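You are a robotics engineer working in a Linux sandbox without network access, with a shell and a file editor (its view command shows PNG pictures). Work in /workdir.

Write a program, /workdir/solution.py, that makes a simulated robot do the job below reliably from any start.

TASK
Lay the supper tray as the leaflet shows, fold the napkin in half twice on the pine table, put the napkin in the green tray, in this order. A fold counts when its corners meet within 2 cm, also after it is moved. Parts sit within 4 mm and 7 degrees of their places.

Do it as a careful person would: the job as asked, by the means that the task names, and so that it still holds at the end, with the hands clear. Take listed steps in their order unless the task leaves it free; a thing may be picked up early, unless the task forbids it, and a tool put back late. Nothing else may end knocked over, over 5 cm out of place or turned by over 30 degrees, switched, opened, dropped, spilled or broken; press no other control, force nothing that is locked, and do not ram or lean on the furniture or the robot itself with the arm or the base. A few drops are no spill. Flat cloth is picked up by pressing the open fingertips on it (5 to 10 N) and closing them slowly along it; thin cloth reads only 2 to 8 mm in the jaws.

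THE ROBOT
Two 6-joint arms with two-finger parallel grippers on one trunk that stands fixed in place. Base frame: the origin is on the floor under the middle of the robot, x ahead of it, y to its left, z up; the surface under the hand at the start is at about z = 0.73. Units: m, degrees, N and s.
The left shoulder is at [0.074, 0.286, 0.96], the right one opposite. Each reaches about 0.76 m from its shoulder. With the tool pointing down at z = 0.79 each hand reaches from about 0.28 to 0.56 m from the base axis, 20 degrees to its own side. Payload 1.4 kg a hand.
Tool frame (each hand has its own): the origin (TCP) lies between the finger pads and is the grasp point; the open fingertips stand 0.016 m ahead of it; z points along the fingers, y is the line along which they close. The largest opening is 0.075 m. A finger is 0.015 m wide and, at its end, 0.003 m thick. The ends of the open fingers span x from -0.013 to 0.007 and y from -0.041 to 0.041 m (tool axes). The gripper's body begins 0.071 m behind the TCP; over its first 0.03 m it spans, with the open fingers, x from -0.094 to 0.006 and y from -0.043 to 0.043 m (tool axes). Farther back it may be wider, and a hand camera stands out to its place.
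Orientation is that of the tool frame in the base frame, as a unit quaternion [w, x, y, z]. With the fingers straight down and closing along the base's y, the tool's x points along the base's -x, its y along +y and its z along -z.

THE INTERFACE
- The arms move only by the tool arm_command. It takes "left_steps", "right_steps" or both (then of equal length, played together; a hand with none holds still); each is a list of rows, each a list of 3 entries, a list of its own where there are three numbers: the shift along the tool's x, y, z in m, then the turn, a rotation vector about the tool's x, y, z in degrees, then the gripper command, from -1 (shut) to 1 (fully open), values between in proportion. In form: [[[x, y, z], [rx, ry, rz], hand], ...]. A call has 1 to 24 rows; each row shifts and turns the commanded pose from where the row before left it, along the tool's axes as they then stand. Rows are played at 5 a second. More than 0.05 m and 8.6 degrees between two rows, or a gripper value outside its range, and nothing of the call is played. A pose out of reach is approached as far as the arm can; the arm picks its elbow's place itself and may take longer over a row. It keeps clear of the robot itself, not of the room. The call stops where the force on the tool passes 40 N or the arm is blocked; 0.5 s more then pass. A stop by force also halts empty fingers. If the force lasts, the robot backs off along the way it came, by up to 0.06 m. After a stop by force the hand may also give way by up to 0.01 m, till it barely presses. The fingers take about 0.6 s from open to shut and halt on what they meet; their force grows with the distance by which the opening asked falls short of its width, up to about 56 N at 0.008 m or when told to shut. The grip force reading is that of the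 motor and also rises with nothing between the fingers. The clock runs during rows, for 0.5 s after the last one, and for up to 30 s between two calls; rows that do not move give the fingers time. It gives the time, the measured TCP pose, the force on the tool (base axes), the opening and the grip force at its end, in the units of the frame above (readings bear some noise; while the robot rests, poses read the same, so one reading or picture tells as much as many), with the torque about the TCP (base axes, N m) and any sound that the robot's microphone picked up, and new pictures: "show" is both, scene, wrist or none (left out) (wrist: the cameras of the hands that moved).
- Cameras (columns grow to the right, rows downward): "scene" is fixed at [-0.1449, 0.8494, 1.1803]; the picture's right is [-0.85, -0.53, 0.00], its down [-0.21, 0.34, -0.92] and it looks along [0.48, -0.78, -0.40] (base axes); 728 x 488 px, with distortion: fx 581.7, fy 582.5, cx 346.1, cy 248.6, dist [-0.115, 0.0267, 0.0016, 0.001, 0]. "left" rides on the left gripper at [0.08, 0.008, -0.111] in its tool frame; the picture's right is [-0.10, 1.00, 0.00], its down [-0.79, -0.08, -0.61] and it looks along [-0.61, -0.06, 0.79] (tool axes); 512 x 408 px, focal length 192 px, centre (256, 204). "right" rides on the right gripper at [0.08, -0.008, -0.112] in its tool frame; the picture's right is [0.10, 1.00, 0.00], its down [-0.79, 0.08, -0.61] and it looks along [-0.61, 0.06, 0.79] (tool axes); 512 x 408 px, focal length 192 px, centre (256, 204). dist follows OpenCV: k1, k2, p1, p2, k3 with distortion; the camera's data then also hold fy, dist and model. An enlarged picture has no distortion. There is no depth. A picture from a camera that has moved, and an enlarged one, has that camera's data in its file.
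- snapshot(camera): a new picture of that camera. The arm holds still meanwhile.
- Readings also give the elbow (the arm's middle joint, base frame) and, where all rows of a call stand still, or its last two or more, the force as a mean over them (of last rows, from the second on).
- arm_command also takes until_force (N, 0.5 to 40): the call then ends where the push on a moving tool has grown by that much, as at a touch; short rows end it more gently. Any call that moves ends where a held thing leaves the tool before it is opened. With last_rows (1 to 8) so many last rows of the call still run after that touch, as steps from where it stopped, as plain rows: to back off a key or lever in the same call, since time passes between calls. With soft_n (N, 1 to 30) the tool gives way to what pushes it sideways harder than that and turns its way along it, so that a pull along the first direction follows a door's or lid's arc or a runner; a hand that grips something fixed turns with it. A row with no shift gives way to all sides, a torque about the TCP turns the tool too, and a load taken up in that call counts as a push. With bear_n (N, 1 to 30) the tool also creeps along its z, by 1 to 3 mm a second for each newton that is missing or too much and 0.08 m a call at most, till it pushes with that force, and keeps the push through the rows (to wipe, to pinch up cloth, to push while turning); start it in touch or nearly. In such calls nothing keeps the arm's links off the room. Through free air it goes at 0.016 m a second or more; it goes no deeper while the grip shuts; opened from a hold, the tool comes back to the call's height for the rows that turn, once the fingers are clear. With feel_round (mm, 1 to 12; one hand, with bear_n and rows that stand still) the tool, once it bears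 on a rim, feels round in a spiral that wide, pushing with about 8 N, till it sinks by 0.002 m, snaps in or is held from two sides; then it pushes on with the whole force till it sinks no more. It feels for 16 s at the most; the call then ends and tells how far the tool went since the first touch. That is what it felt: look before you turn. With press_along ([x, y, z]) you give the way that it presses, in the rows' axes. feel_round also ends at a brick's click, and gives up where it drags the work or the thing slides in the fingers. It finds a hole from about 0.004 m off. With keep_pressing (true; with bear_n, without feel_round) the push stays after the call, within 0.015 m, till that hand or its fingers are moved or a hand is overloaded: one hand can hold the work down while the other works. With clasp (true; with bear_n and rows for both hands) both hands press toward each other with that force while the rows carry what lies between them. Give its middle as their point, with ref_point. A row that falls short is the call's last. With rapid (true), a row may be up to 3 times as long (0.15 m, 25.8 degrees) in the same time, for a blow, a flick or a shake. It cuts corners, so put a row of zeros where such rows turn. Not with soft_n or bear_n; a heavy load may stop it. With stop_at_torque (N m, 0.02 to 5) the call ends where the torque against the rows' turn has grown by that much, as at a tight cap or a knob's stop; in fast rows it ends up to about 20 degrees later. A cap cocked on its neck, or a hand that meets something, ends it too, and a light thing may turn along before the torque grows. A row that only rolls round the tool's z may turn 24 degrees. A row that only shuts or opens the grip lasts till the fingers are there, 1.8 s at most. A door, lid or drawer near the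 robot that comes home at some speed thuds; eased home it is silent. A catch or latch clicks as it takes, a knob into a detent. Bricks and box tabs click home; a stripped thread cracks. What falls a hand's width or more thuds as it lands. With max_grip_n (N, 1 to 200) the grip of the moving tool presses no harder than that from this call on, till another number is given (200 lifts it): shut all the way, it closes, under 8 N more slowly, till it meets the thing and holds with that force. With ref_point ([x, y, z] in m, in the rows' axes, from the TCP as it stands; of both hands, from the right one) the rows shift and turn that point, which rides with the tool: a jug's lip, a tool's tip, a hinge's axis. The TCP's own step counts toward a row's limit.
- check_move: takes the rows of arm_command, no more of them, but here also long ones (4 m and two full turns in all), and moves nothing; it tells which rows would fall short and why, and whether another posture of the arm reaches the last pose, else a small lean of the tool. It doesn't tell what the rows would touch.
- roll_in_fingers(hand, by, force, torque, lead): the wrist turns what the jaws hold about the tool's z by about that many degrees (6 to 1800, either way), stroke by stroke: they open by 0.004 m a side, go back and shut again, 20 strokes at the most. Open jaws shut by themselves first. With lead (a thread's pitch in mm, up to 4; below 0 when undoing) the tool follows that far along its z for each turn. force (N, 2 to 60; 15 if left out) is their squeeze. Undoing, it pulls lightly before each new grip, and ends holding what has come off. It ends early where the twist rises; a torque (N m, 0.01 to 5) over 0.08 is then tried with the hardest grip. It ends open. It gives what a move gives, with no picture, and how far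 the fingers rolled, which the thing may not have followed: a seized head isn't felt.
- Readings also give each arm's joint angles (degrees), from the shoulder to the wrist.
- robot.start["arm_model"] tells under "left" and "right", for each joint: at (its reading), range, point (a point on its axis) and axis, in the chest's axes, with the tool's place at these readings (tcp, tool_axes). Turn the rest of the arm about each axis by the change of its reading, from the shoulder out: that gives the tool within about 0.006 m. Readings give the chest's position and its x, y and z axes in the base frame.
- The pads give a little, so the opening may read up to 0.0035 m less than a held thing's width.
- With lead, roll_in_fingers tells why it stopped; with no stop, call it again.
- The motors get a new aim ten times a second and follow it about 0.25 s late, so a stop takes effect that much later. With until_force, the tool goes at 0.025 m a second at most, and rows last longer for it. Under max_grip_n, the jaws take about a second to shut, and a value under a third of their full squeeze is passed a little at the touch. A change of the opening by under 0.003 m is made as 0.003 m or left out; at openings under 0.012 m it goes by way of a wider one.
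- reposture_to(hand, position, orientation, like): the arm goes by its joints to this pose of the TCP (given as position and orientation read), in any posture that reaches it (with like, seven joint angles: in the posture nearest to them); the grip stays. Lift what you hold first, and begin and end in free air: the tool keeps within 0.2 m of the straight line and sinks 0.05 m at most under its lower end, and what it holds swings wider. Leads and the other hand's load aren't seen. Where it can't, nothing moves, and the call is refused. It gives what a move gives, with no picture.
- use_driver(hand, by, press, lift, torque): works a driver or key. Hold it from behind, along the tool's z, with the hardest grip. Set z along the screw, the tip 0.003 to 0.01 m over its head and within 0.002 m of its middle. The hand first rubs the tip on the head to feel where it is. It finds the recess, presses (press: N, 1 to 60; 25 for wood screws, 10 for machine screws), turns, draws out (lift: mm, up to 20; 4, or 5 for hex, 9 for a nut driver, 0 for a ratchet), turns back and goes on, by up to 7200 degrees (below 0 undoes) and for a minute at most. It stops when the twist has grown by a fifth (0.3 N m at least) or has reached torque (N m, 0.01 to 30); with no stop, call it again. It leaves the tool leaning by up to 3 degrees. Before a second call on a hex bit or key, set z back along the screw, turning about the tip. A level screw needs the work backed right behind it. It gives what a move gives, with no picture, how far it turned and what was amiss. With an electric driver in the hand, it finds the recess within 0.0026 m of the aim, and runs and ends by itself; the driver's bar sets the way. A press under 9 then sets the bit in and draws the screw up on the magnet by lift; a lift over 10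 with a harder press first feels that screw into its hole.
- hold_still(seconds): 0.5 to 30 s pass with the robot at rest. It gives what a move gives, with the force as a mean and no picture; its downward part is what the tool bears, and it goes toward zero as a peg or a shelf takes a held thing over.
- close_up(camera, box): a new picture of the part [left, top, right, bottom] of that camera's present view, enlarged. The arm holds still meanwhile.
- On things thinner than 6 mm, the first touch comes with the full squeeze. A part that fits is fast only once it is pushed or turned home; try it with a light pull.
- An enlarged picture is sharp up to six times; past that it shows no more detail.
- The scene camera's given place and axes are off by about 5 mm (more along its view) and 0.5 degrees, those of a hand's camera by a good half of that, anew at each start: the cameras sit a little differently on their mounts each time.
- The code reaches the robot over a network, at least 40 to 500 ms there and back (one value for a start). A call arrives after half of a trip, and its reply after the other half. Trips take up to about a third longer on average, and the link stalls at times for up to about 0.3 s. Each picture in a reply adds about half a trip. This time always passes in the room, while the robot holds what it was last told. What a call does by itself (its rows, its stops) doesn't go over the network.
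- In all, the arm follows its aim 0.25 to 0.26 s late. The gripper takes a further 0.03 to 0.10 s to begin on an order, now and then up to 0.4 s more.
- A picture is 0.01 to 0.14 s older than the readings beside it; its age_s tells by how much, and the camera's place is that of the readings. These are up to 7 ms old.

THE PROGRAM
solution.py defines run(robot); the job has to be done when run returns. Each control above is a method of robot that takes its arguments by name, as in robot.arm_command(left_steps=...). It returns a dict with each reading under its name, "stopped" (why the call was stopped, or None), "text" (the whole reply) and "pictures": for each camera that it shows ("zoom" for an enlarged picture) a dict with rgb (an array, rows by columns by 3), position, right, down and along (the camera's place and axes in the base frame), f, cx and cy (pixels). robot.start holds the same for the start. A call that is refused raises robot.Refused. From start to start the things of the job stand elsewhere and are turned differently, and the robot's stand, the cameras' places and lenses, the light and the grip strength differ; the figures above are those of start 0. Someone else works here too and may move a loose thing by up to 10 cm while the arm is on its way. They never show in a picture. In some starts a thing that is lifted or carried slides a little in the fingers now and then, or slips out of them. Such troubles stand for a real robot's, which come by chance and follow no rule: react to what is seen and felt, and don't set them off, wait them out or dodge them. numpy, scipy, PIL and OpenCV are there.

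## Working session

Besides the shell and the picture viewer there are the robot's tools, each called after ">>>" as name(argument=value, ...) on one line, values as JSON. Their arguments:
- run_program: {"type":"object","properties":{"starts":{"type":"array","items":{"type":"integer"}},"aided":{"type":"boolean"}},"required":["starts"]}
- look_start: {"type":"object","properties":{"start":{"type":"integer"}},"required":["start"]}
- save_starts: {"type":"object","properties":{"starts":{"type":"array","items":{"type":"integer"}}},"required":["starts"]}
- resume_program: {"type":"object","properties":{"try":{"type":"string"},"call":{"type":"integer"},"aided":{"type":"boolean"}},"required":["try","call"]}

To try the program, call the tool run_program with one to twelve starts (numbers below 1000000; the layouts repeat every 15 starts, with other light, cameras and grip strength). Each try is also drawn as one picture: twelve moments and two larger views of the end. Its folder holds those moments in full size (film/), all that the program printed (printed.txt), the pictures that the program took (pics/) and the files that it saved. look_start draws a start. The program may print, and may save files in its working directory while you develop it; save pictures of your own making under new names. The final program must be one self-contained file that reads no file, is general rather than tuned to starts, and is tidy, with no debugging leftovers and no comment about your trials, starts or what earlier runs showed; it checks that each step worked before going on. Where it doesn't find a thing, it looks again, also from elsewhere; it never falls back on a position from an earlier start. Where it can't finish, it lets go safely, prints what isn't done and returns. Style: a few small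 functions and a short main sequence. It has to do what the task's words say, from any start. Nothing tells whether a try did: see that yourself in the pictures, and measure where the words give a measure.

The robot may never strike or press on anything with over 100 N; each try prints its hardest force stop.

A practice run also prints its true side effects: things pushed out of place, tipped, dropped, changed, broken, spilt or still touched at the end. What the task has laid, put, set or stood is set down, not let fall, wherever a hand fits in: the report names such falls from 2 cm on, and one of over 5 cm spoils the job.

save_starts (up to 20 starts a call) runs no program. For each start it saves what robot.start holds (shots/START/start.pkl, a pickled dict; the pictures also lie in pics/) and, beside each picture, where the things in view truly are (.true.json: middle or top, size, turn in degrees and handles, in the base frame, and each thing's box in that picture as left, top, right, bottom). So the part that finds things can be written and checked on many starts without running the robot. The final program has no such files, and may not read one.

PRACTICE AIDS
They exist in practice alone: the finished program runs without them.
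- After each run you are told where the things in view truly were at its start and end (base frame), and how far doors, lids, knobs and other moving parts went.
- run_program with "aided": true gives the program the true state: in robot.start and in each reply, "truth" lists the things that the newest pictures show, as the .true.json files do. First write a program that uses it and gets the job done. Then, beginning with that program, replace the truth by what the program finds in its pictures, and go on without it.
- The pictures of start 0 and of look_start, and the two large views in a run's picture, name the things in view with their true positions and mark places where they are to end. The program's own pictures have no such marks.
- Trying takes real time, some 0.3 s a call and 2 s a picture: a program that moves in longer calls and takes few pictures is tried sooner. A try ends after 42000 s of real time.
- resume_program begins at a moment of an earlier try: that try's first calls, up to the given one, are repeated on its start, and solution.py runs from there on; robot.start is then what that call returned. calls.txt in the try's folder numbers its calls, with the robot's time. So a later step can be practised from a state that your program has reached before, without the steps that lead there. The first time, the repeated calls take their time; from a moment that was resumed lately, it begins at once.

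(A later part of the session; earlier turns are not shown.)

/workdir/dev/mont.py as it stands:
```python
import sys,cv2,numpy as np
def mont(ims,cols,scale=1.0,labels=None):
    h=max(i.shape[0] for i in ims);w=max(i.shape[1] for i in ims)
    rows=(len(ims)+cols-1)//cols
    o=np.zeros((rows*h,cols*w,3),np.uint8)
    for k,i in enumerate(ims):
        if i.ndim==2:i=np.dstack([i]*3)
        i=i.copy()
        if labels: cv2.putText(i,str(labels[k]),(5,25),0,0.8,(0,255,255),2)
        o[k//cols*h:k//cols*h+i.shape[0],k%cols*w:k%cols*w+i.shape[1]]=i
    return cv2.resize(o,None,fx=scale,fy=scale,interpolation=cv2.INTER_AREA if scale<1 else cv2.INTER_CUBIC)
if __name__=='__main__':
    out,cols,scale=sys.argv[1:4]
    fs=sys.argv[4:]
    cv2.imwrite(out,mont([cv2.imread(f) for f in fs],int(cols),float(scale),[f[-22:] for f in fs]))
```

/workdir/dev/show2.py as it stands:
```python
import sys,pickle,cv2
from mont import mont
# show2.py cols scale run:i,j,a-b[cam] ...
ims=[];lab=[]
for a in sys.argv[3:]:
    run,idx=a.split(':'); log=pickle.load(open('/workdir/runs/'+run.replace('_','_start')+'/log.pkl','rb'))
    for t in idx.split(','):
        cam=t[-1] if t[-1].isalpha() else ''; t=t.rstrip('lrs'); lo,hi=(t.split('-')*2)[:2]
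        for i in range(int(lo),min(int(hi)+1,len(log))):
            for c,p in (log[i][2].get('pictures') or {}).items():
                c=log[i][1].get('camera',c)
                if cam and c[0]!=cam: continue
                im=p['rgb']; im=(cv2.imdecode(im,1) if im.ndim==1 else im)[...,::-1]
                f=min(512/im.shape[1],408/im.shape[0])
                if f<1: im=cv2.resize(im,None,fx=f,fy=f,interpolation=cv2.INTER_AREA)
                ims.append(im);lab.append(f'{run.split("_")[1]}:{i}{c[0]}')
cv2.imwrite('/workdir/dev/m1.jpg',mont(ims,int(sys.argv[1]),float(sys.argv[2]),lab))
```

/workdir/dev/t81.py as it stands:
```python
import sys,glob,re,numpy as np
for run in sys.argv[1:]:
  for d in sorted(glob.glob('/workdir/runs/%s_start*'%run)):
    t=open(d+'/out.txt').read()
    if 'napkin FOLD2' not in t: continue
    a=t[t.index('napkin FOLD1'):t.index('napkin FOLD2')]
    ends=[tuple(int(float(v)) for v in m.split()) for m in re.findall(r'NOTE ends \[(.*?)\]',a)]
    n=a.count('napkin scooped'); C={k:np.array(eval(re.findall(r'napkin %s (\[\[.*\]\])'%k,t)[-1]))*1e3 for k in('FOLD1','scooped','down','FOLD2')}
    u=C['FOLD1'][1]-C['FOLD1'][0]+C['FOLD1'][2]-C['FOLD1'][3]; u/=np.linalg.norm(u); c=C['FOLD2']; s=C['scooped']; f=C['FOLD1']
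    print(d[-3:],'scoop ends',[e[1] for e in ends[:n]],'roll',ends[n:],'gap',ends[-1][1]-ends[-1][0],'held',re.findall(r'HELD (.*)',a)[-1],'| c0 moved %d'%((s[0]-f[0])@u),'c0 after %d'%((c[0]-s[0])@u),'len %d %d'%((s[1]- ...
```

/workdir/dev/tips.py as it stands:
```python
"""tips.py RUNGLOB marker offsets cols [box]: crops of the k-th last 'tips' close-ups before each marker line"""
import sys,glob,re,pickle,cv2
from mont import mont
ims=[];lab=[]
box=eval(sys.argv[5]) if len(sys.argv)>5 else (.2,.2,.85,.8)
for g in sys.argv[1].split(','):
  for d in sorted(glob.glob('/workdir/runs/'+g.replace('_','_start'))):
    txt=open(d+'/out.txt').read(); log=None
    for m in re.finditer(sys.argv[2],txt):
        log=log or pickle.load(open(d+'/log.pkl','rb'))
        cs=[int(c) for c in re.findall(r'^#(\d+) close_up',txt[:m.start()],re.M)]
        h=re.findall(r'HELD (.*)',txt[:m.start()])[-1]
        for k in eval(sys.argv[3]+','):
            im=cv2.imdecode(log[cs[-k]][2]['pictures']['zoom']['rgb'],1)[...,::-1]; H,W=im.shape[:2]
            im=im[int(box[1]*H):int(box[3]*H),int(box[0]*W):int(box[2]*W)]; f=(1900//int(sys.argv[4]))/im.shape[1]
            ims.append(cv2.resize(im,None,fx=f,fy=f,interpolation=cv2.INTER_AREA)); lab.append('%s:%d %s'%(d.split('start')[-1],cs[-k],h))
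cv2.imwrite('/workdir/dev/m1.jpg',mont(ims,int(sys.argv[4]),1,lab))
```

View /workdir/dev/m1.jpg

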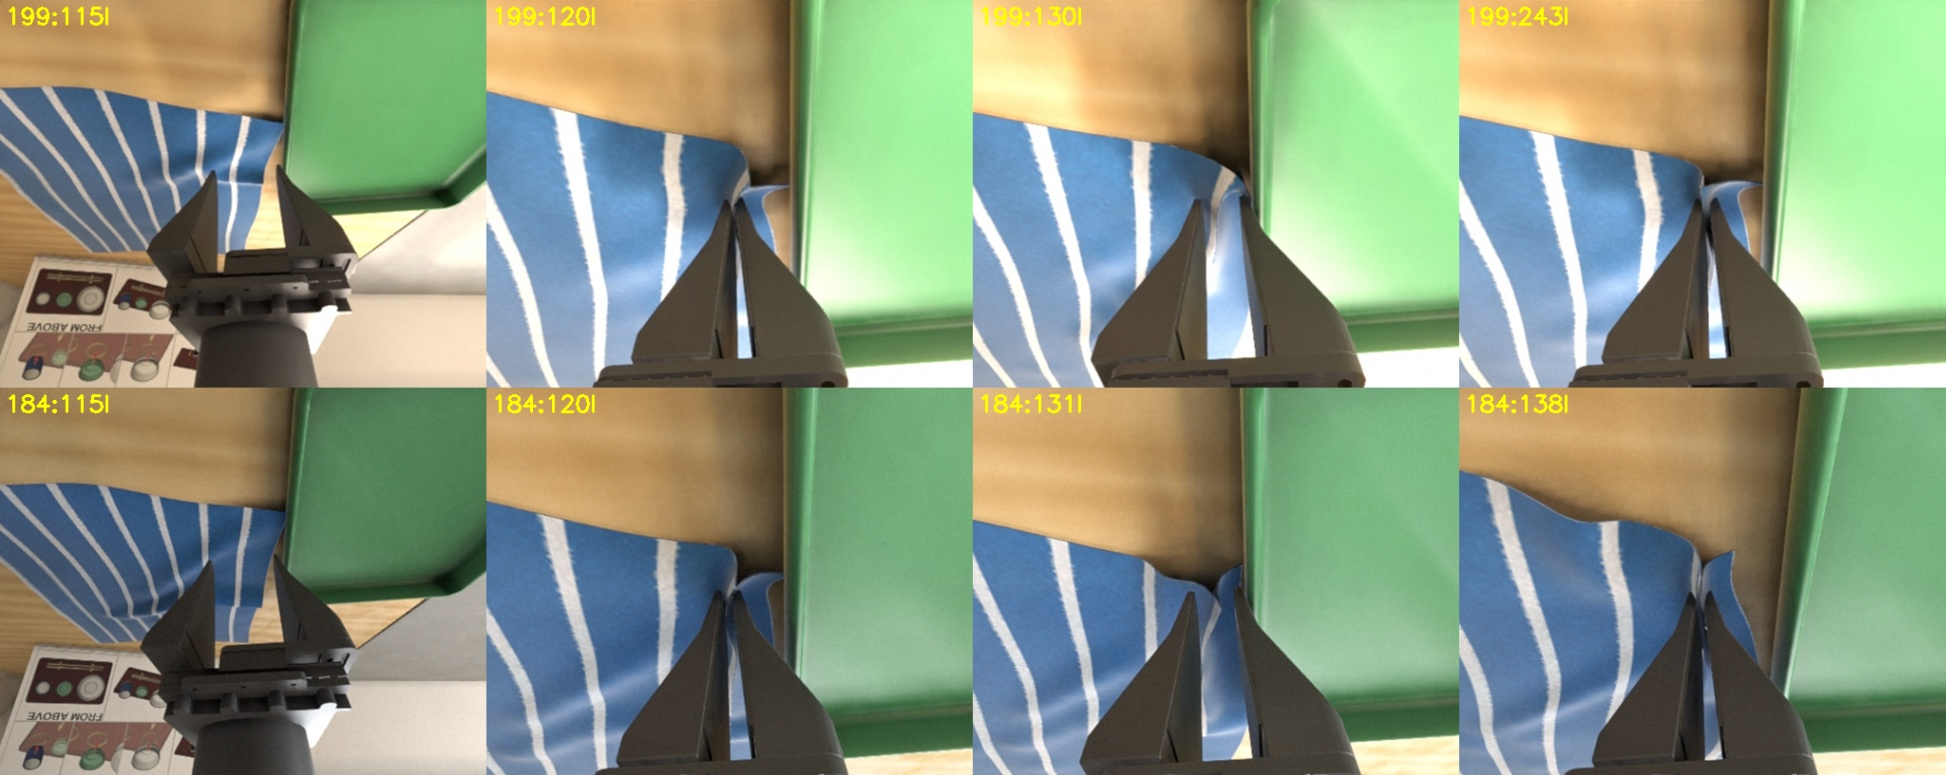

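```bash
cd /workdir; for d in runs/038_start*; do echo -n "$(basename $d): "; grep -B12 "napkin held" $d/out.txt | grep "NOTE more\|NOTE ends\|drift press\|drift under\|drift shut\|HELD" | head -6 | sed 's/\]\[.*//' | tr -s ' ' | tr '\n' ' '; grep -m1 "napkin creased" $d/out.txt | awk '{print $(NF-1)}'; done;  awk '/napkin creased/{f=1} f' runs/038_start196/out.txt | grep -v "fit \|reaching" | head -24 | cut -c1-160; cd dev; python3 tips.py '038_196' 'napkin held' 2,1 4
```

```text
038_start196:  NOTE ends [-154. 16.]  drift press [-2.5 0.6 -3.7  drift under [ 2.3 -0.8 0.8  drift shut [-1. -1.3 -2.5  HELD 0.0  NOTE ends [-157. 13.] 0.747
038_start197:  NOTE ends [-157. 15.]  drift press [-1.8 0.3 -2.7  drift under [4.4 0.8 1.4  drift shut [-0.8 0. -6.4  HELD 2.3 0.75
038_start198:  NOTE ends [-158. 19.]  drift press [-3.8 -1.2 -1.1  drift under [-1. -2.1 1.2  drift shut [-3.6 -2.3 -3.8  HELD 2.0 0.755
038_start199: 038_start200:  NOTE ends [-153. 13.]  drift press [-3.5 -0.5 -4.1  drift under [ 1.5 -1.1 1.3  drift shut [-3.1 -1.7 -7.1  HELD 2.3 0.758
038_start201:  NOTE ends [-154. 18.]  drift press [-1.9 -1. -2.   drift under [ 1.8 -1.9 1.3  drift shut [ 0.1 -0.9 -2.6  HELD 2.1 0.755
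038_start203:  NOTE ends [-160. 21.]  drift press [-2. -0. -2.5  drift under [ 1.3 -1.3 1.6  drift shut [-0.4 -1.6 -1.7  HELD 2.0 0.759
038_start204: 038_start205:  NOTE ends [-152. 18.]  drift press [-2.2 -0.8 -2.9  drift under [ 1.8 -1. 0.9  drift shut [-2.7 -0.6 -4.7  HELD 1.9 0.752
038_start207:  NOTE ends [-158. 19.]  drift press [-2.4 1.3 -1.5  drift under [2.1 0.6 1.3  drift shut [-3.1 -0.5 -5.3  HELD 2.0 0.754
038_start208:  NOTE ends [-159. 17.]  drift press [-0.5 2.1 -2.6  drift under [ 3.3 -0.3 1.6  drift shut [ 0.1 1.3 -5.5  HELD 2.0 0.752
038_start209:  NOTE ends [-165. 12.]  drift press [-0.9 2. -1.   drift under [1.8 0.4 0.8  drift shut [-0.8 -0. -4.3  HELD 2.1 0.756
  napkin creased [[0.556, -0.285, 0.731], [0.565, -0.289, 0.733], [0.562, -0.283, 0.734], [0.551, -0.278, 0.731]] 0.747 0.29
#288 t=405.3   r11 [ 0.33  -0.327  0.946] F[0.7, 0.6, -0.4] o=13.7 g=0
#289 close_up {'camera': 'scene', 'box': [305, 148, 392, 207]}
   NOTE more 8
#290 t=409.9 {'show': 'wrist'}  l18 [ 0.489 -0.13   0.813] F[-1.0, 0.2, 0.0] o=40.0 g=0
   NOTE ends [-154.   16.]
#291 t=411.1 {'max_grip_n': 200}  l2 [ 0.488 -0.121  0.789] F[0.3, -0.3, 0.6] o=40.0 g=0
#292 t=413.1   l6 [ 0.485 -0.118  0.758] F[-0.3, 1.4, 2.7] o=39.8 g=0
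   drift press [-2.5  0.6 -3.7][0.6 0.6 0.4]
#293 t=414.9   l6 [ 0.49  -0.148  0.76 ] F[-3.7, 3.0, 1.4] o=40.0 g=0
   drift under [ 2.3 -0.8  0.8][-0.2 -0.1  0.4]
#294 close_up {'camera': 'left', 'box': [126, 70, 386, 278]}
#295 t=417.6   l8 [ 0.486 -0.138  0.764] F[0.4, -0.9, -0.3] o=0.0 g=46
   drift shut [-1.  -1.3 -2.5][0.1 0.3 0.4]
#296 close_up {'camera': 'left', 'box': [126, 70, 386, 278]}
   HELD 0.0
  napkin held [[0.556, -0.289, 0.731], [0.566, -0.293, 0.733], [0.563, -0.287, 0.734], [0.551, -0.282, 0.731]] 0.747 0.29
#297 t=419.5   l5 [ 0.487 -0.138  0.822] F[0.0, -0.2, -1.1] o=19.9 g=0
Trying again: the napkin is not in the fingers
#298 t=423.0 {'show': 'wrist'}  l14 [0.273 0.161 1.025] F[0.1, -0.1, -0.5] o=74.8 g=0 r14 [ 0.268 -0.145  1.027] F[0.2, -0.9, -0.1] o=74.8 g=0
   corners [[570, -126], [401, -134], [409, -313], [568, -299]] [1, 1, 1, 1]
  napkin seen [[0.556, -0.289, 0.731], [0.565, -0.293, 0.733], [0.563, -0.286, 0.734], [0.551, -0.282, 0.731]] 0.747 0.29
  napkin FOLD2 [[0.556, -0.289, 0.731], [0.565, -0.293, 0.733], [0.563, -0.286, 0.734], [0.551, -0.282, 0.731]] 0.747 0.29
#299 t=427.1 {'show': 'wrist'}  r14 [ 0.479 -0.152  0.802] F[0.4, 0.5, -0.4] o=14.0 g=0
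```

View /workdir/dev/m1.jpg

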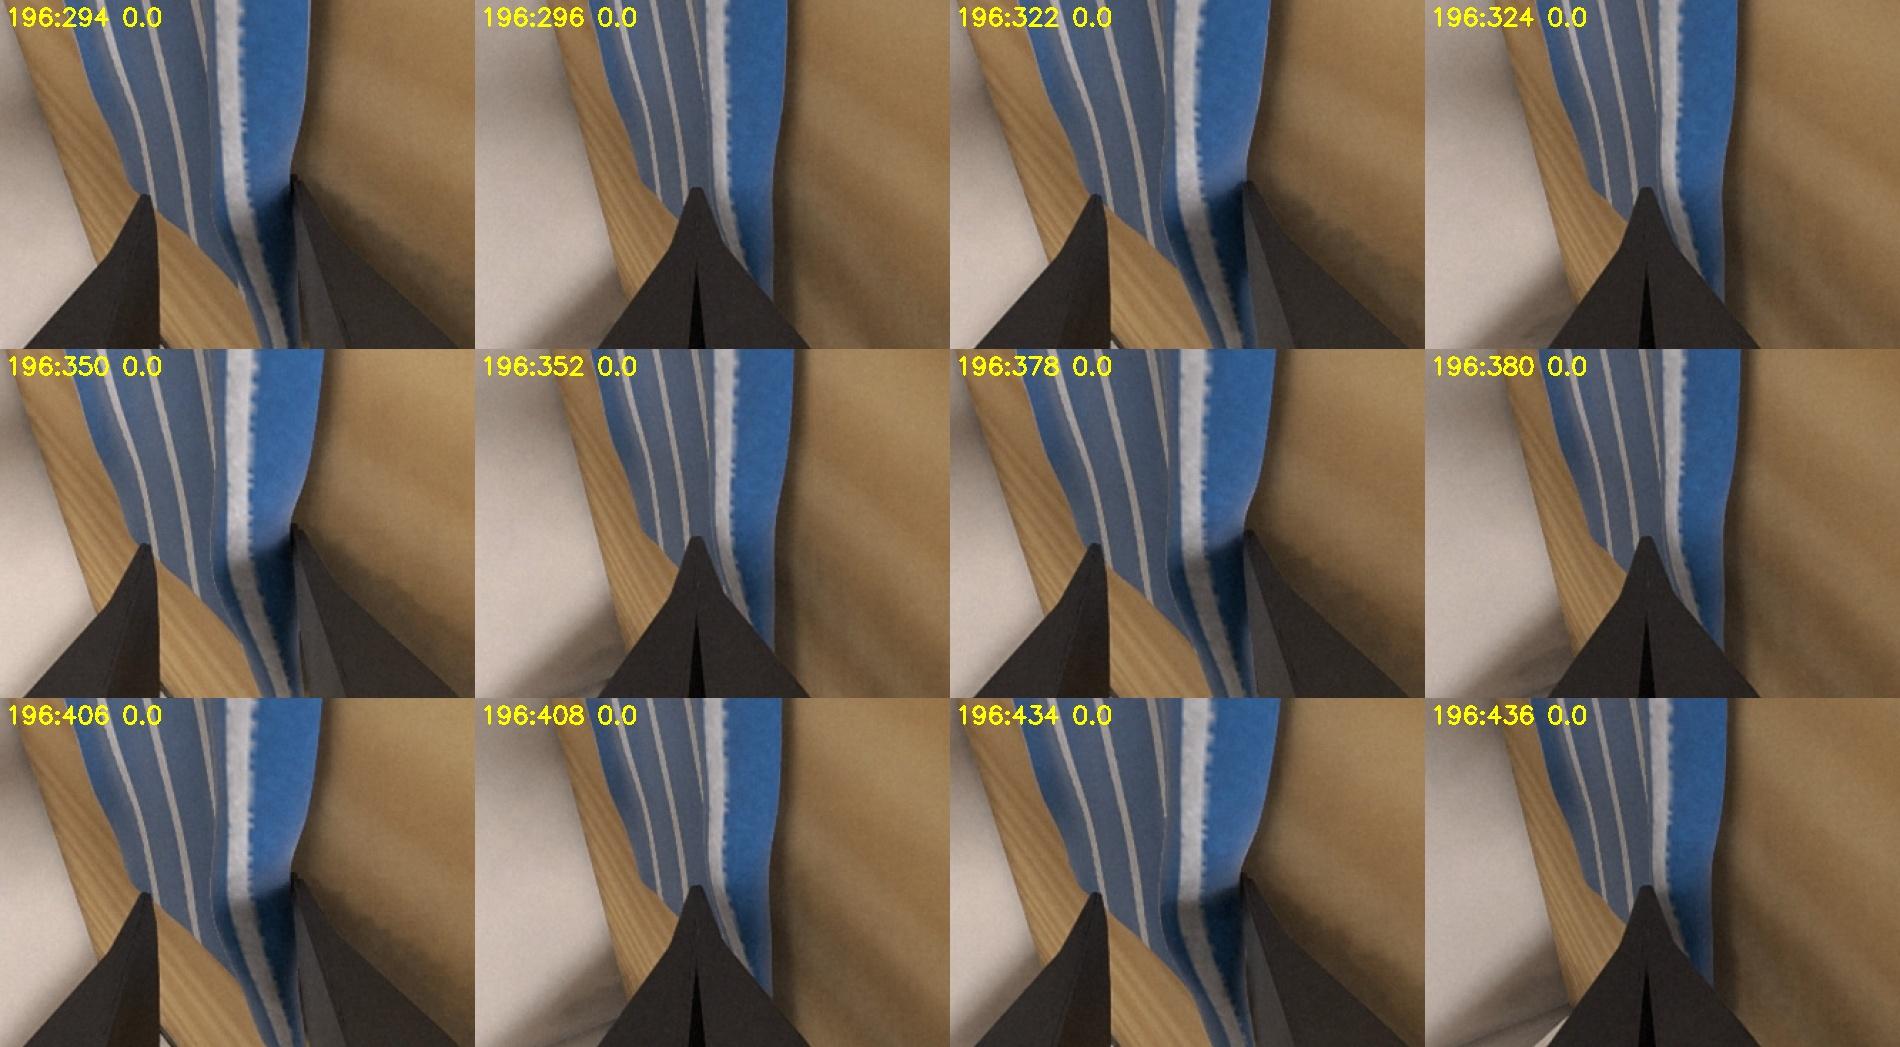

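```bash
cd /workdir/dev; python3 tips.py '038_197,038_198,038_200,038_201,038_203,038_205,038_207,038_208,038_209' 'napkin held' 2,1 6; cp m1.jpg m2.jpg; python3 show2.py 3 1.2 038_196:289,290 038_197:$(grep -B14 "napkin held" ../runs/038_start197/out.txt | grep -o "^#[0-9]* \(close_up {'camera': 'scene\|t=.*wrist\)" | grep -o "^#[0-9]*" | tr -d '#' | paste -sd,) 038_198:325,326
```

```text
(no output)
```

View /workdir/dev/m2.jpg

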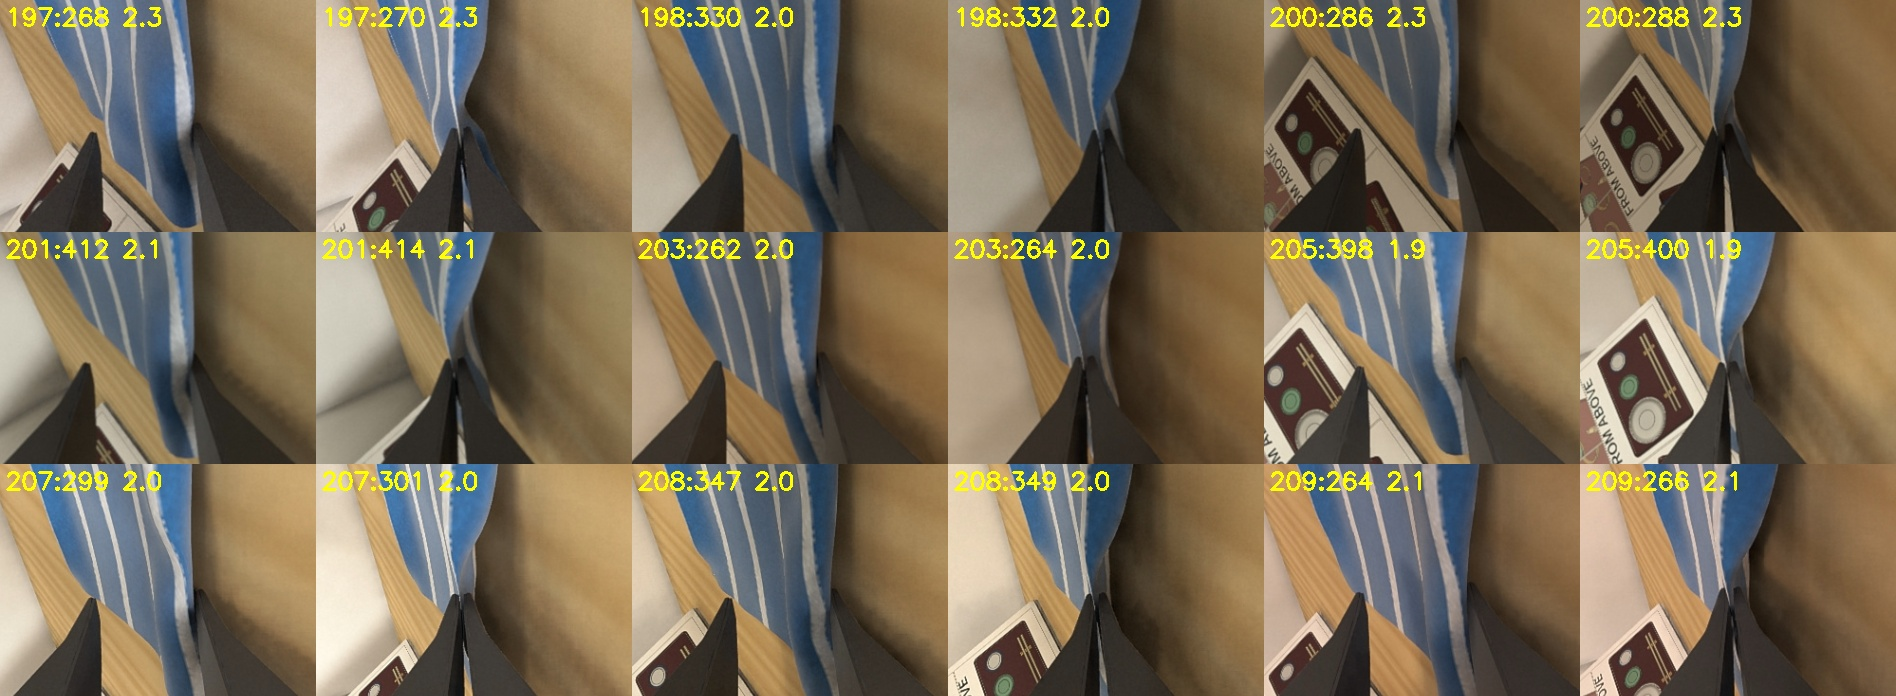

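View /workdir/dev/m1.jpg

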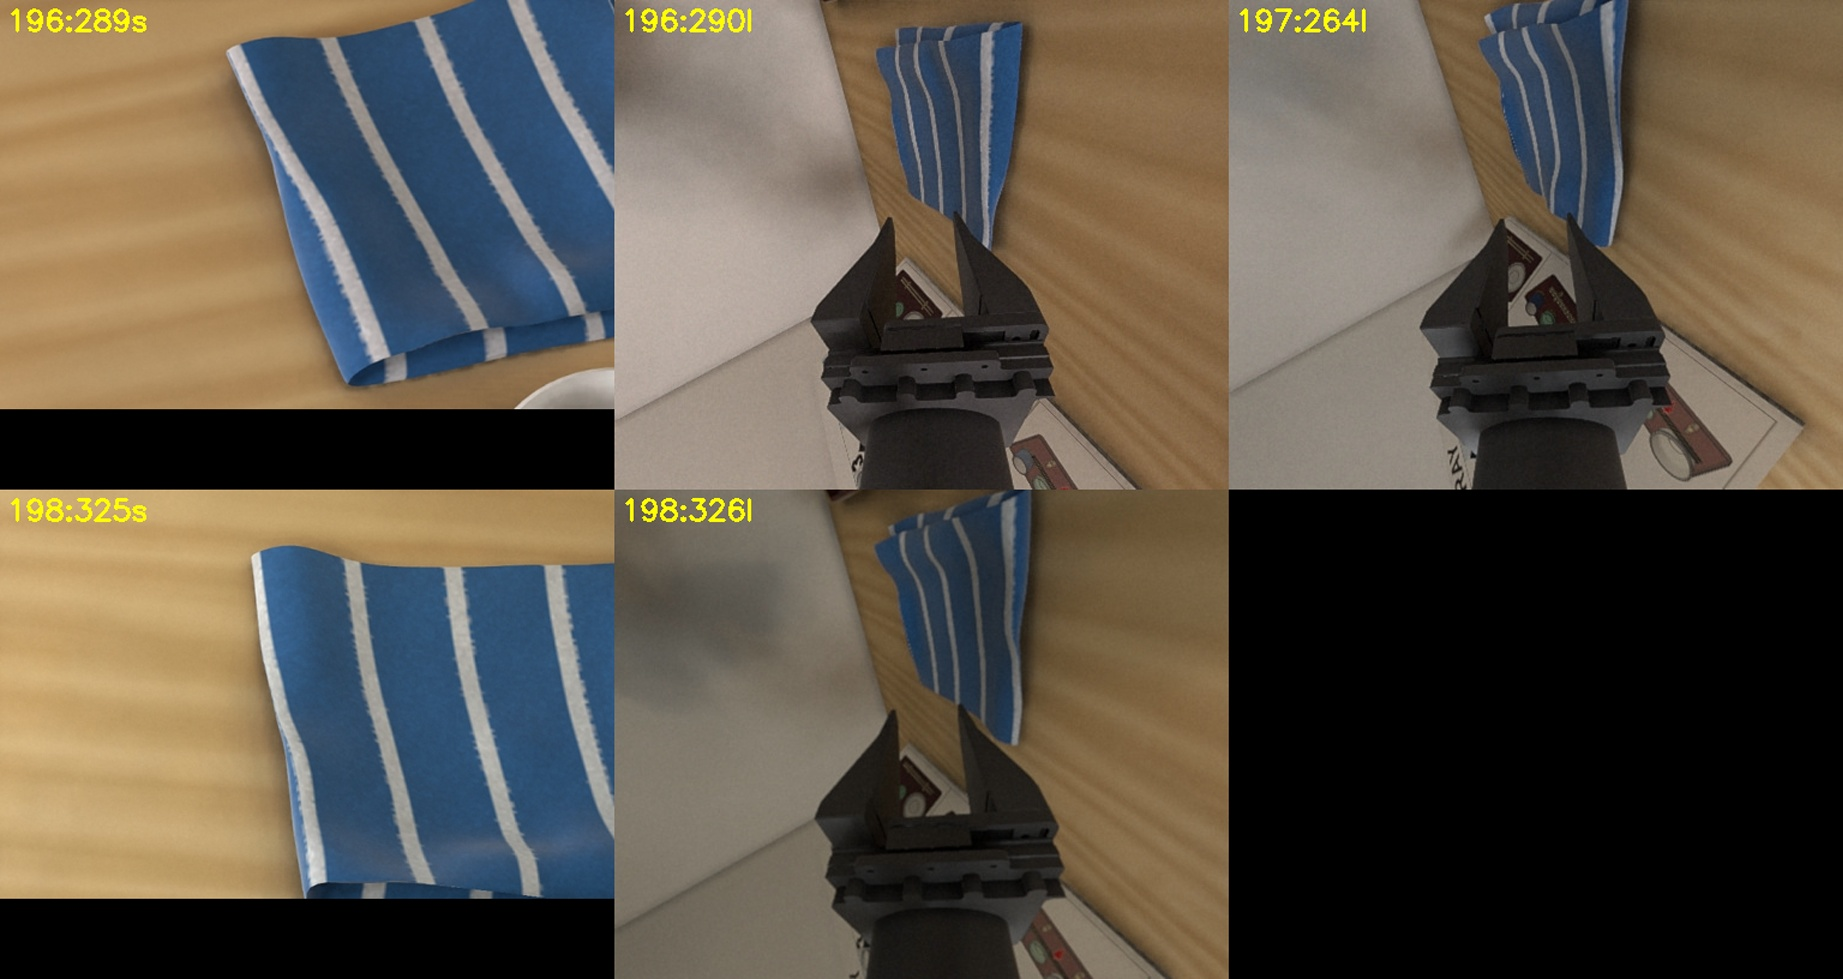

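```bash
cd /workdir/dev; python3 t81.py 035 036 038 2>&1 | cut -c1-200; python3 nap.py 038 196 197 198 | cut -c1-200; sed -n '/^def take_by_fold/,/^def draw/p' src_036/j_folding.py | grep -v DEV
```

```text
165 scoop ends [3] roll [(11, 179)] gap 168 held [2.7] [7.2] | c0 moved 15 c0 after -2 len 318 317 | c1-c0 -7 c2-c3 -4
167 scoop ends [0] roll [(10, 180)] gap 170 held [2.5] [9.2] | c0 moved 11 c0 after -4 len 319 314 | c1-c0 -9 c2-c3 -2
168 scoop ends [-2] roll [(12, 182)] gap 170 held [2.8] [6.5] | c0 moved 13 c0 after -2 len 321 319 | c1-c0 -4 c2-c3 1
170 scoop ends [1] roll [(5, 181)] gap 176 held [2.2] [9.1] | c0 moved 10 c0 after -4 len 317 305 | c1-c0 0 c2-c3 -4
171 scoop ends [2] roll [(11, 186)] gap 175 held [2.7] [6.3] | c0 moved 7 c0 after -3 len 320 318 | c1-c0 -7 c2-c3 -2
172 scoop ends [1] roll [(-1, 180)] gap 181 held [2.3] [6.8] | c0 moved 11 c0 after -10 len 320 310 | c1-c0 60 c2-c3 35
174 scoop ends [1] roll [(17, 189)] gap 172 held [2.4] [10.4] | c0 moved 22 c0 after -2 len 316 319 | c1-c0 -11 c2-c3 2
176 scoop ends [-2] roll [(10, 182)] gap 172 held [2.8] [7.0] | c0 moved 12 c0 after -1 len 283 320 | c1-c0 25 c2-c3 6
177 scoop ends [1] roll [(9, 183)] gap 174 held [2.2] [10.8] | c0 moved 14 c0 after -5 len 322 318 | c1-c0 -4 c2-c3 -2
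178 scoop ends [-1] roll [(6, 181)] gap 175 held [2.6] [5.8] | c0 moved 10 c0 after -7 len 321 317 | c1-c0 -5 c2-c3 -6
180 scoop ends [0] roll [(10, 182)] gap 172 held [2.5] [8.7] | c0 moved 13 c0 after -4 len 320 317 | c1-c0 -6 c2-c3 -3
181 scoop ends [0] roll [(10, 180)] gap 170 held [2.4] [7.8] | c0 moved 11 c0 after -5 len 321 320 | c1-c0 -6 c2-c3 -2
182 scoop ends [2, -3] roll [(15, 186)] gap 171 held [2.0] [11.1] | c0 moved 18 c0 after -4 len 313 311 | c1-c0 -10 c2-c3 -7
184 scoop ends [7, 2] roll [(19, 185)] gap 166 held [2.3] [5.9] | c0 moved 24 c0 after -6 len 315 309 | c1-c0 -11 c2-c3 -7
185 scoop ends [1] roll [(10, 184)] gap 174 held [2.6] [5.5] | c0 moved 12 c0 after -2 len 322 319 | c1-c0 -6 c2-c3 -3
186 scoop ends [1] roll [(11, 185)] gap 174 held [2.6] [10.3] | c0 moved 10 c0 after -3 len 320 320 | c1-c0 -1 c2-c3 3
187 scoop ends [0] roll [(8, 180)] gap 172 held [2.7] [6.8] | c0 moved 8 c0 after -2 len 322 318 | c1-c0 -4 c2-c3 3
189 scoop ends [0, 11] roll [(19, 188)] gap 169 held [2.4] [10.2] | c0 moved 23 c0 after -3 len 321 319 | c1-c0 -4 c2-c3 -1
190 scoop ends [12] roll [(8, 189)] gap 181 held [2.1] [8.0] | c0 moved 8 c0 after 0 len 317 301 | c1-c0 10 c2-c3 -11
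191 scoop ends [0] roll [(9, 180)] gap 171 held [2.4] [6.9] | c0 moved 12 c0 after -4 len 322 320 | c1-c0 -2 c2-c3 1
196 scoop ends [0] roll [(7, 180)] gap 173 held [2.8] [7.2] | c0 moved 7 c0 after -17 len 321 319 | c1-c0 -3 c2-c3 0
197 scoop ends [-2] roll [(9, 187)] gap 178 held [2.6] [8.0] | c0 moved 9 c0 after -3 len 317 315 | c1-c0 -1 c2-c3 4
198 scoop ends [-2] roll [(8, 180)] gap 172 held [2.6] [5.3] | c0 moved 13 c0 after -5 len 321 300 | c1-c0 -1 c2-c3 -18
200 scoop ends [2] roll [(12, 188)] gap 176 held [3.0] [7.9] | c0 moved 14 c0 after -1 len 321 315 | c1-c0 -6 c2-c3 -1
201 scoop ends [-1] roll [(10, 189)] gap 179 held [2.5] [7.7] | c0 moved 8 c0 after -3 len 317 318 | c1-c0 -7 c2-c3 0
203 scoop ends [-1] roll [(7, 181)] gap 174 held [2.3] [10.2] | c0 moved 12 c0 after -6 len 321 318 | c1-c0 -6 c2-c3 -3
205 scoop ends [0] roll [(14, 183)] gap 169 held [2.2] [6.5] | c0 moved 18 c0 after -2 len 317 318 | c1-c0 3 c2-c3 6
207 scoop ends [-1] roll [(3, 181)] gap 178 held [2.9] [9.6] | c0 moved 7 c0 after -4 len 322 318 | c1-c0 -3 c2-c3 -1
208 scoop ends [-2] roll [(9, 182)] gap 173 held [2.7] [5.9] | c0 moved 12 c0 after -4 len 322 319 | c1-c0 0 c2-c3 0
209 scoop ends [0] roll [(11, 185)] gap 174 held [2.4] [8.7] | c0 moved 16 c0 after -3 len 320 319 | c1-c0 -3 c2-c3 3
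== 196 layout 1
  #215 gathered sides 288.0 287.0 top 0.746
      HELD [1.7, 2.0] [7.5, 9.5]
  #218 pinched  sides 286.0 281.0 top 0.748
  #222 smoothed c0 [ 679 -159  731] c1[  1 321   0] c2[-320  315    0] c3[-299   -3    0] max 449 top 0.743
      Trying again: the fingers do not hold the napkin's middle line
  #230 smoothed c0 [ 679 -161  731] c1[  0 322   0] c2[-319  322    0] c3[-309    3    0] max 453 top 0.741
      Trying again: the napkin does not lie flat under the hands
  #243 gathered sides 287.0 279.0 top 0.746
      HELD [1.7, 1.7] [6.6, 10.5]
  #246 pinched  sides 284.0 281.0 top 0.747
  #251 FOLD1    c2-c1 [-3  4  0] c3-c0 [-4  7 -1] top 0.744
      NOTE ends [-263.   -0.]
      HELD [2.8] [7.2]
  #263 scooped  c2-c1 [-4  2  0] c3-c0 [-5  4 -1] top 0.752
      NOTE ends [  7. 180.]
  #266 down     c0 [ 556 -287  732] c1[-19  82  26] c2[-25  83  14] c3[-5  7 -1] max 88 top 0.768
  #270 FOLD2    c0 [ 556 -287  731] c1[ 5 -8  1] c2[6 1 3] c3[-5  7  0] max 18 top 0.752
      NOTE ends [-161.    3.]
  #287 creased  c0 [ 556 -285  731] c1[ 9 -4  2] c2[6 2 3] c3[-5  7  0] max 17 top 0.747
      NOTE ends [-154.   16.]
      HELD 0.0
  #296 held     c0 [ 556 -289  731] c1[10 -4  2] c2[7 2 3] c3[-5  7  0] max 18 top 0.747
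      Trying again: the napkin is not in the fingers
  #298 FOLD2    c0 [ 556 -289  731] c1[ 9 -4  2] c2[7 3 3] c3[-5  7  0] max 17 top 0.747
      NOTE ends [-161.   -1.]
  #315 creased  c0 [ 556 -287  731] c1[ 9 -4  2] c2[7 4 3] c3[-5  7  0] max 17 top 0.746
      NOTE ends [-157.   13.]
      HELD 0.0
  #324 held     c0 [ 557 -291  731] c1[ 9 -4  2] c2[7 4 3] c3[-6  7  0] max 18 top 0.747
      Trying again: the napkin is not in the fingers
  #326 FOLD2    c0 [ 557 -291  731] c1[ 9 -4  2] c2[7 4 3] c3[-6  7  0] max 18 top 0.747
      NOTE ends [-160.   -1.]
  #343 creased  c0 [ 556 -289  731] c1[10 -4  2] c2[8 4 3] c3[-5  7  0] max 18 top 0.746
      NOTE ends [-156.   12.]
      HELD 0.0
  #352 held     c0 [ 557 -293  731] c1[ 9 -4  2] c2[7 4 3] c3[-5  7  0] max 17 top 0.746
      Trying again: the napkin is not in the fingers
  #354 FOLD2    c0 [ 557 -293  731] c1[ 9 -4  2] c2[7 4 3] c3[-5  7  0] max 17 top 0.746
      NOTE ends [-160.   -2.]
  #371 creased  c0 [ 557 -291  731] c1[ 9 -4  2] c2[7 4 4] c3[-5  7  0] max 17 top 0.746
      NOTE ends [-158.   11.]
      HELD 0.0
  #380 held     c0 [ 558 -298  731] c1[ 9 -4  2] c2[7 5 4] c3[-6  7  0] max 18 top 0.746
      Trying again: the napkin is not in the fingers
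  #382 FOLD2    c0 [ 558 -298  731] c1[ 9 -4  2] c2[7 5 4] c3[-6  7  0] max 18 top 0.747
      NOTE ends [-160.   -2.]
  #399 creased  c0 [ 558 -296  731] c1[ 9 -4  2] c2[7 4 4] c3[-6  7  0] max 18 top 0.746
      NOTE ends [-157.   11.]
      HELD 0.0
  #408 held     c0 [ 559 -301  731] c1[ 9 -4  2] c2[7 5 3] c3[-6  7  0] max 18 top 0.746
      Trying again: the napkin is not in the fingers
  #410 FOLD2    c0 [ 559 -301  731] c1[ 9 -3  2] c2[7 8 4] c3[-6  7  0] max 18 top 0.746
      NOTE ends [-160.    0.]
  #427 creased  c0 [ 558 -299  731] c1[10 -4  2] c2[8 6 4] c3[-5  7  0] max 18 top 0.746
      NOTE ends [-157.   14.]
      HELD 0.0
  #436 held     c0 [ 559 -304  731] c1[10 -3  2] c2[8 7 4] c3[-5  8  0] max 18 top 0.747
      Not done: putting the napkin in the green tray (the napkin is not in the fingers)
== 197 layout 2
  #217 gathered sides 285.0 286.0 top 0.749
      HELD [1.7, 1.7] [10.3, 11.4]
  #220 pinched  sides 284.0 278.0 top 0.749
  #225 FOLD1    c2-c1 [ 0  1 -1] c3-c0 [-39   3   0] top 0.748
      NOTE ends [-252.   -2.]
      HELD [2.6] [8.0]
  #237 scooped  c2-c1 [1 0 0] c3-c0 [-39   0   0] top 0.755
      NOTE ends [  9. 187.]
  #240 down     c0 [ 615 -289  731] c1[-30  88  16] c2[-29  90  14] c3[-39   4   0] max 95 top 0.774
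  #244 FOLD2    c0 [ 615 -289  731] c1[10 -1  0] c2[ 8 10  1] c3[-39   4   0] max 49 top 0.753
      NOTE ends [-163.    0.]
  #261 creased  c0 [ 616 -284  731] c1[7 0 1] c2[ 7 13  1] c3[-39   2   0] max 47 top 0.75
      NOTE ends [-157.   15.]
      HELD 2.3
  #270 held     c0 [ 616 -284  731] c1[7 0 0] c2[10 17  1] c3[-39   2   0] max 51 top 0.755
  #282 carried  c0 [450 162 736] c1[7 4 0] c2[11 25  1] c3[-40   0   0] max 56 top 0.766
      NOTE inside 1.0 7126
  #289 TRAY     c0 [450 162 736] c1[7 4 0] c2[12 25  1] c3[-40   0   0] max 57 top 0.762
== 198 layout 3
      Trying the first chopstick again: a move was stopped: stopped in row 2 (right hand): the force on the tool passed its li
  #252 gathered sides 289.0 285.0 top 0.746
      HELD [1.7, 1.7] [8.8, 8.2]
  #254 pinched  sides 286.0 282.0 top 0.75
  #258 smoothed c0 [ 619 -128  731] c1[  3 319   0] c2[-301  330    0] c3[-305   11    0] max 446 top 0.743
      Trying again: the fingers do not hold the napkin's middle line
  #266 smoothed c0 [ 610 -133  731] c1[  9 323   0] c2[-304  334    0] c3[-311   20    0] max 451 top 0.74
      Trying again: the napkin does not lie flat under the hands
  #279 gathered sides 290.0 281.0 top 0.746
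      HELD [1.7, 1.7] [8.7, 11.3]
  #282 pinched  sides 287.0 279.0 top 0.747
  #287 FOLD1    c2-c1 [-3  5 -1] c3-c0 [-18  29  -1] top 0.744
      NOTE ends [-256.   -2.]
      HELD [2.6] [5.3]
  #299 scooped  c2-c1 [-3  1  0] c3-c0 [-21  22  -1] top 0.75
      NOTE ends [  8. 180.]
  #302 down     c0 [ 555 -291  731] c1[-20  90  27] c2[-27  88  17] c3[-20  26  -1] max 96 top 0.773
  #306 FOLD2    c0 [ 555 -291  731] c1[ 4 -2  0] c2[-1  7  4] c3[-20  26  -1] max 36 top 0.76
      NOTE ends [-160.    1.]
  #323 creased  c0 [ 556 -285  731] c1[3 0 0] c2[-1 11  3] c3[-22  24  -1] max 34 top 0.755
      NOTE ends [-158.   19.]
      HELD 2.0
  #332 held     c0 [ 556 -285  731] c1[3 0 0] c2[-1 10  3] c3[-22  24  -1] max 34 top 0.76
  #344 carried  c0 [450 257 736] c1[2 3 1] c2[-3 12  3] c3[-8  7  0] max 12 top 0.771
      NOTE inside 1.0 7085
  #351 TRAY     c0 [450 256 736] c1[1 4 1] c2[-3 13  3] c3[-8  7  0] max 13 top 0.756
def take_by_fold(arm, edge):
    """Slide one finger under the fold at this frame's origin and shut the other on it; the hand's tilt."""
    wide, depth, outward = 0.04, 0.019, edge[:3, 1]
    axes = reaching(arm, [apply(edge, (0, y, z)) for y, z in ((-0.03, 0.02), (0, 0.02), (0, 0.02 + HOVER))],
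                    [edge[:3, :3] @ leaned(pointing(0, tilt), -LEFT, lean)
                     for lean in (58, 52, 45) for tilt in range(5, 41, 5)], wide)

    def below(y, opening=wide):
        return finger_at(apply(edge, (0, y, 0.002)), axes, outward, opening)

    fold = ends_of(hover({arm: below(0.012)}, wide)[arm], edge, 0.008)[1]
    if abs(fold) > 0.025:
        raise Failed("the fold is not where it was seen")
    press({arm: below(fold + 0.01)}, 2.5)
    edge = shifted(edge, (arm.tool() - below(0))[2, 3] * UP)
    stroke({arm: [(below(fold + y), wide, 0.3) for y in np.linspace(0.01, -depth - 0.003, 6)]})
    stroke({arm: [(shifted(below(fold - depth, opening), 0.35 * (wide - opening) * UP), opening, 0)
                  for opening in np.linspace(wide, 0, 7)[1:]]})
    check_held([arm])
    return np.degrees(np.arcsin(edge[:3, 0] @ axes[:, 2]))


def draw_into_tray(arm, tilt):
```

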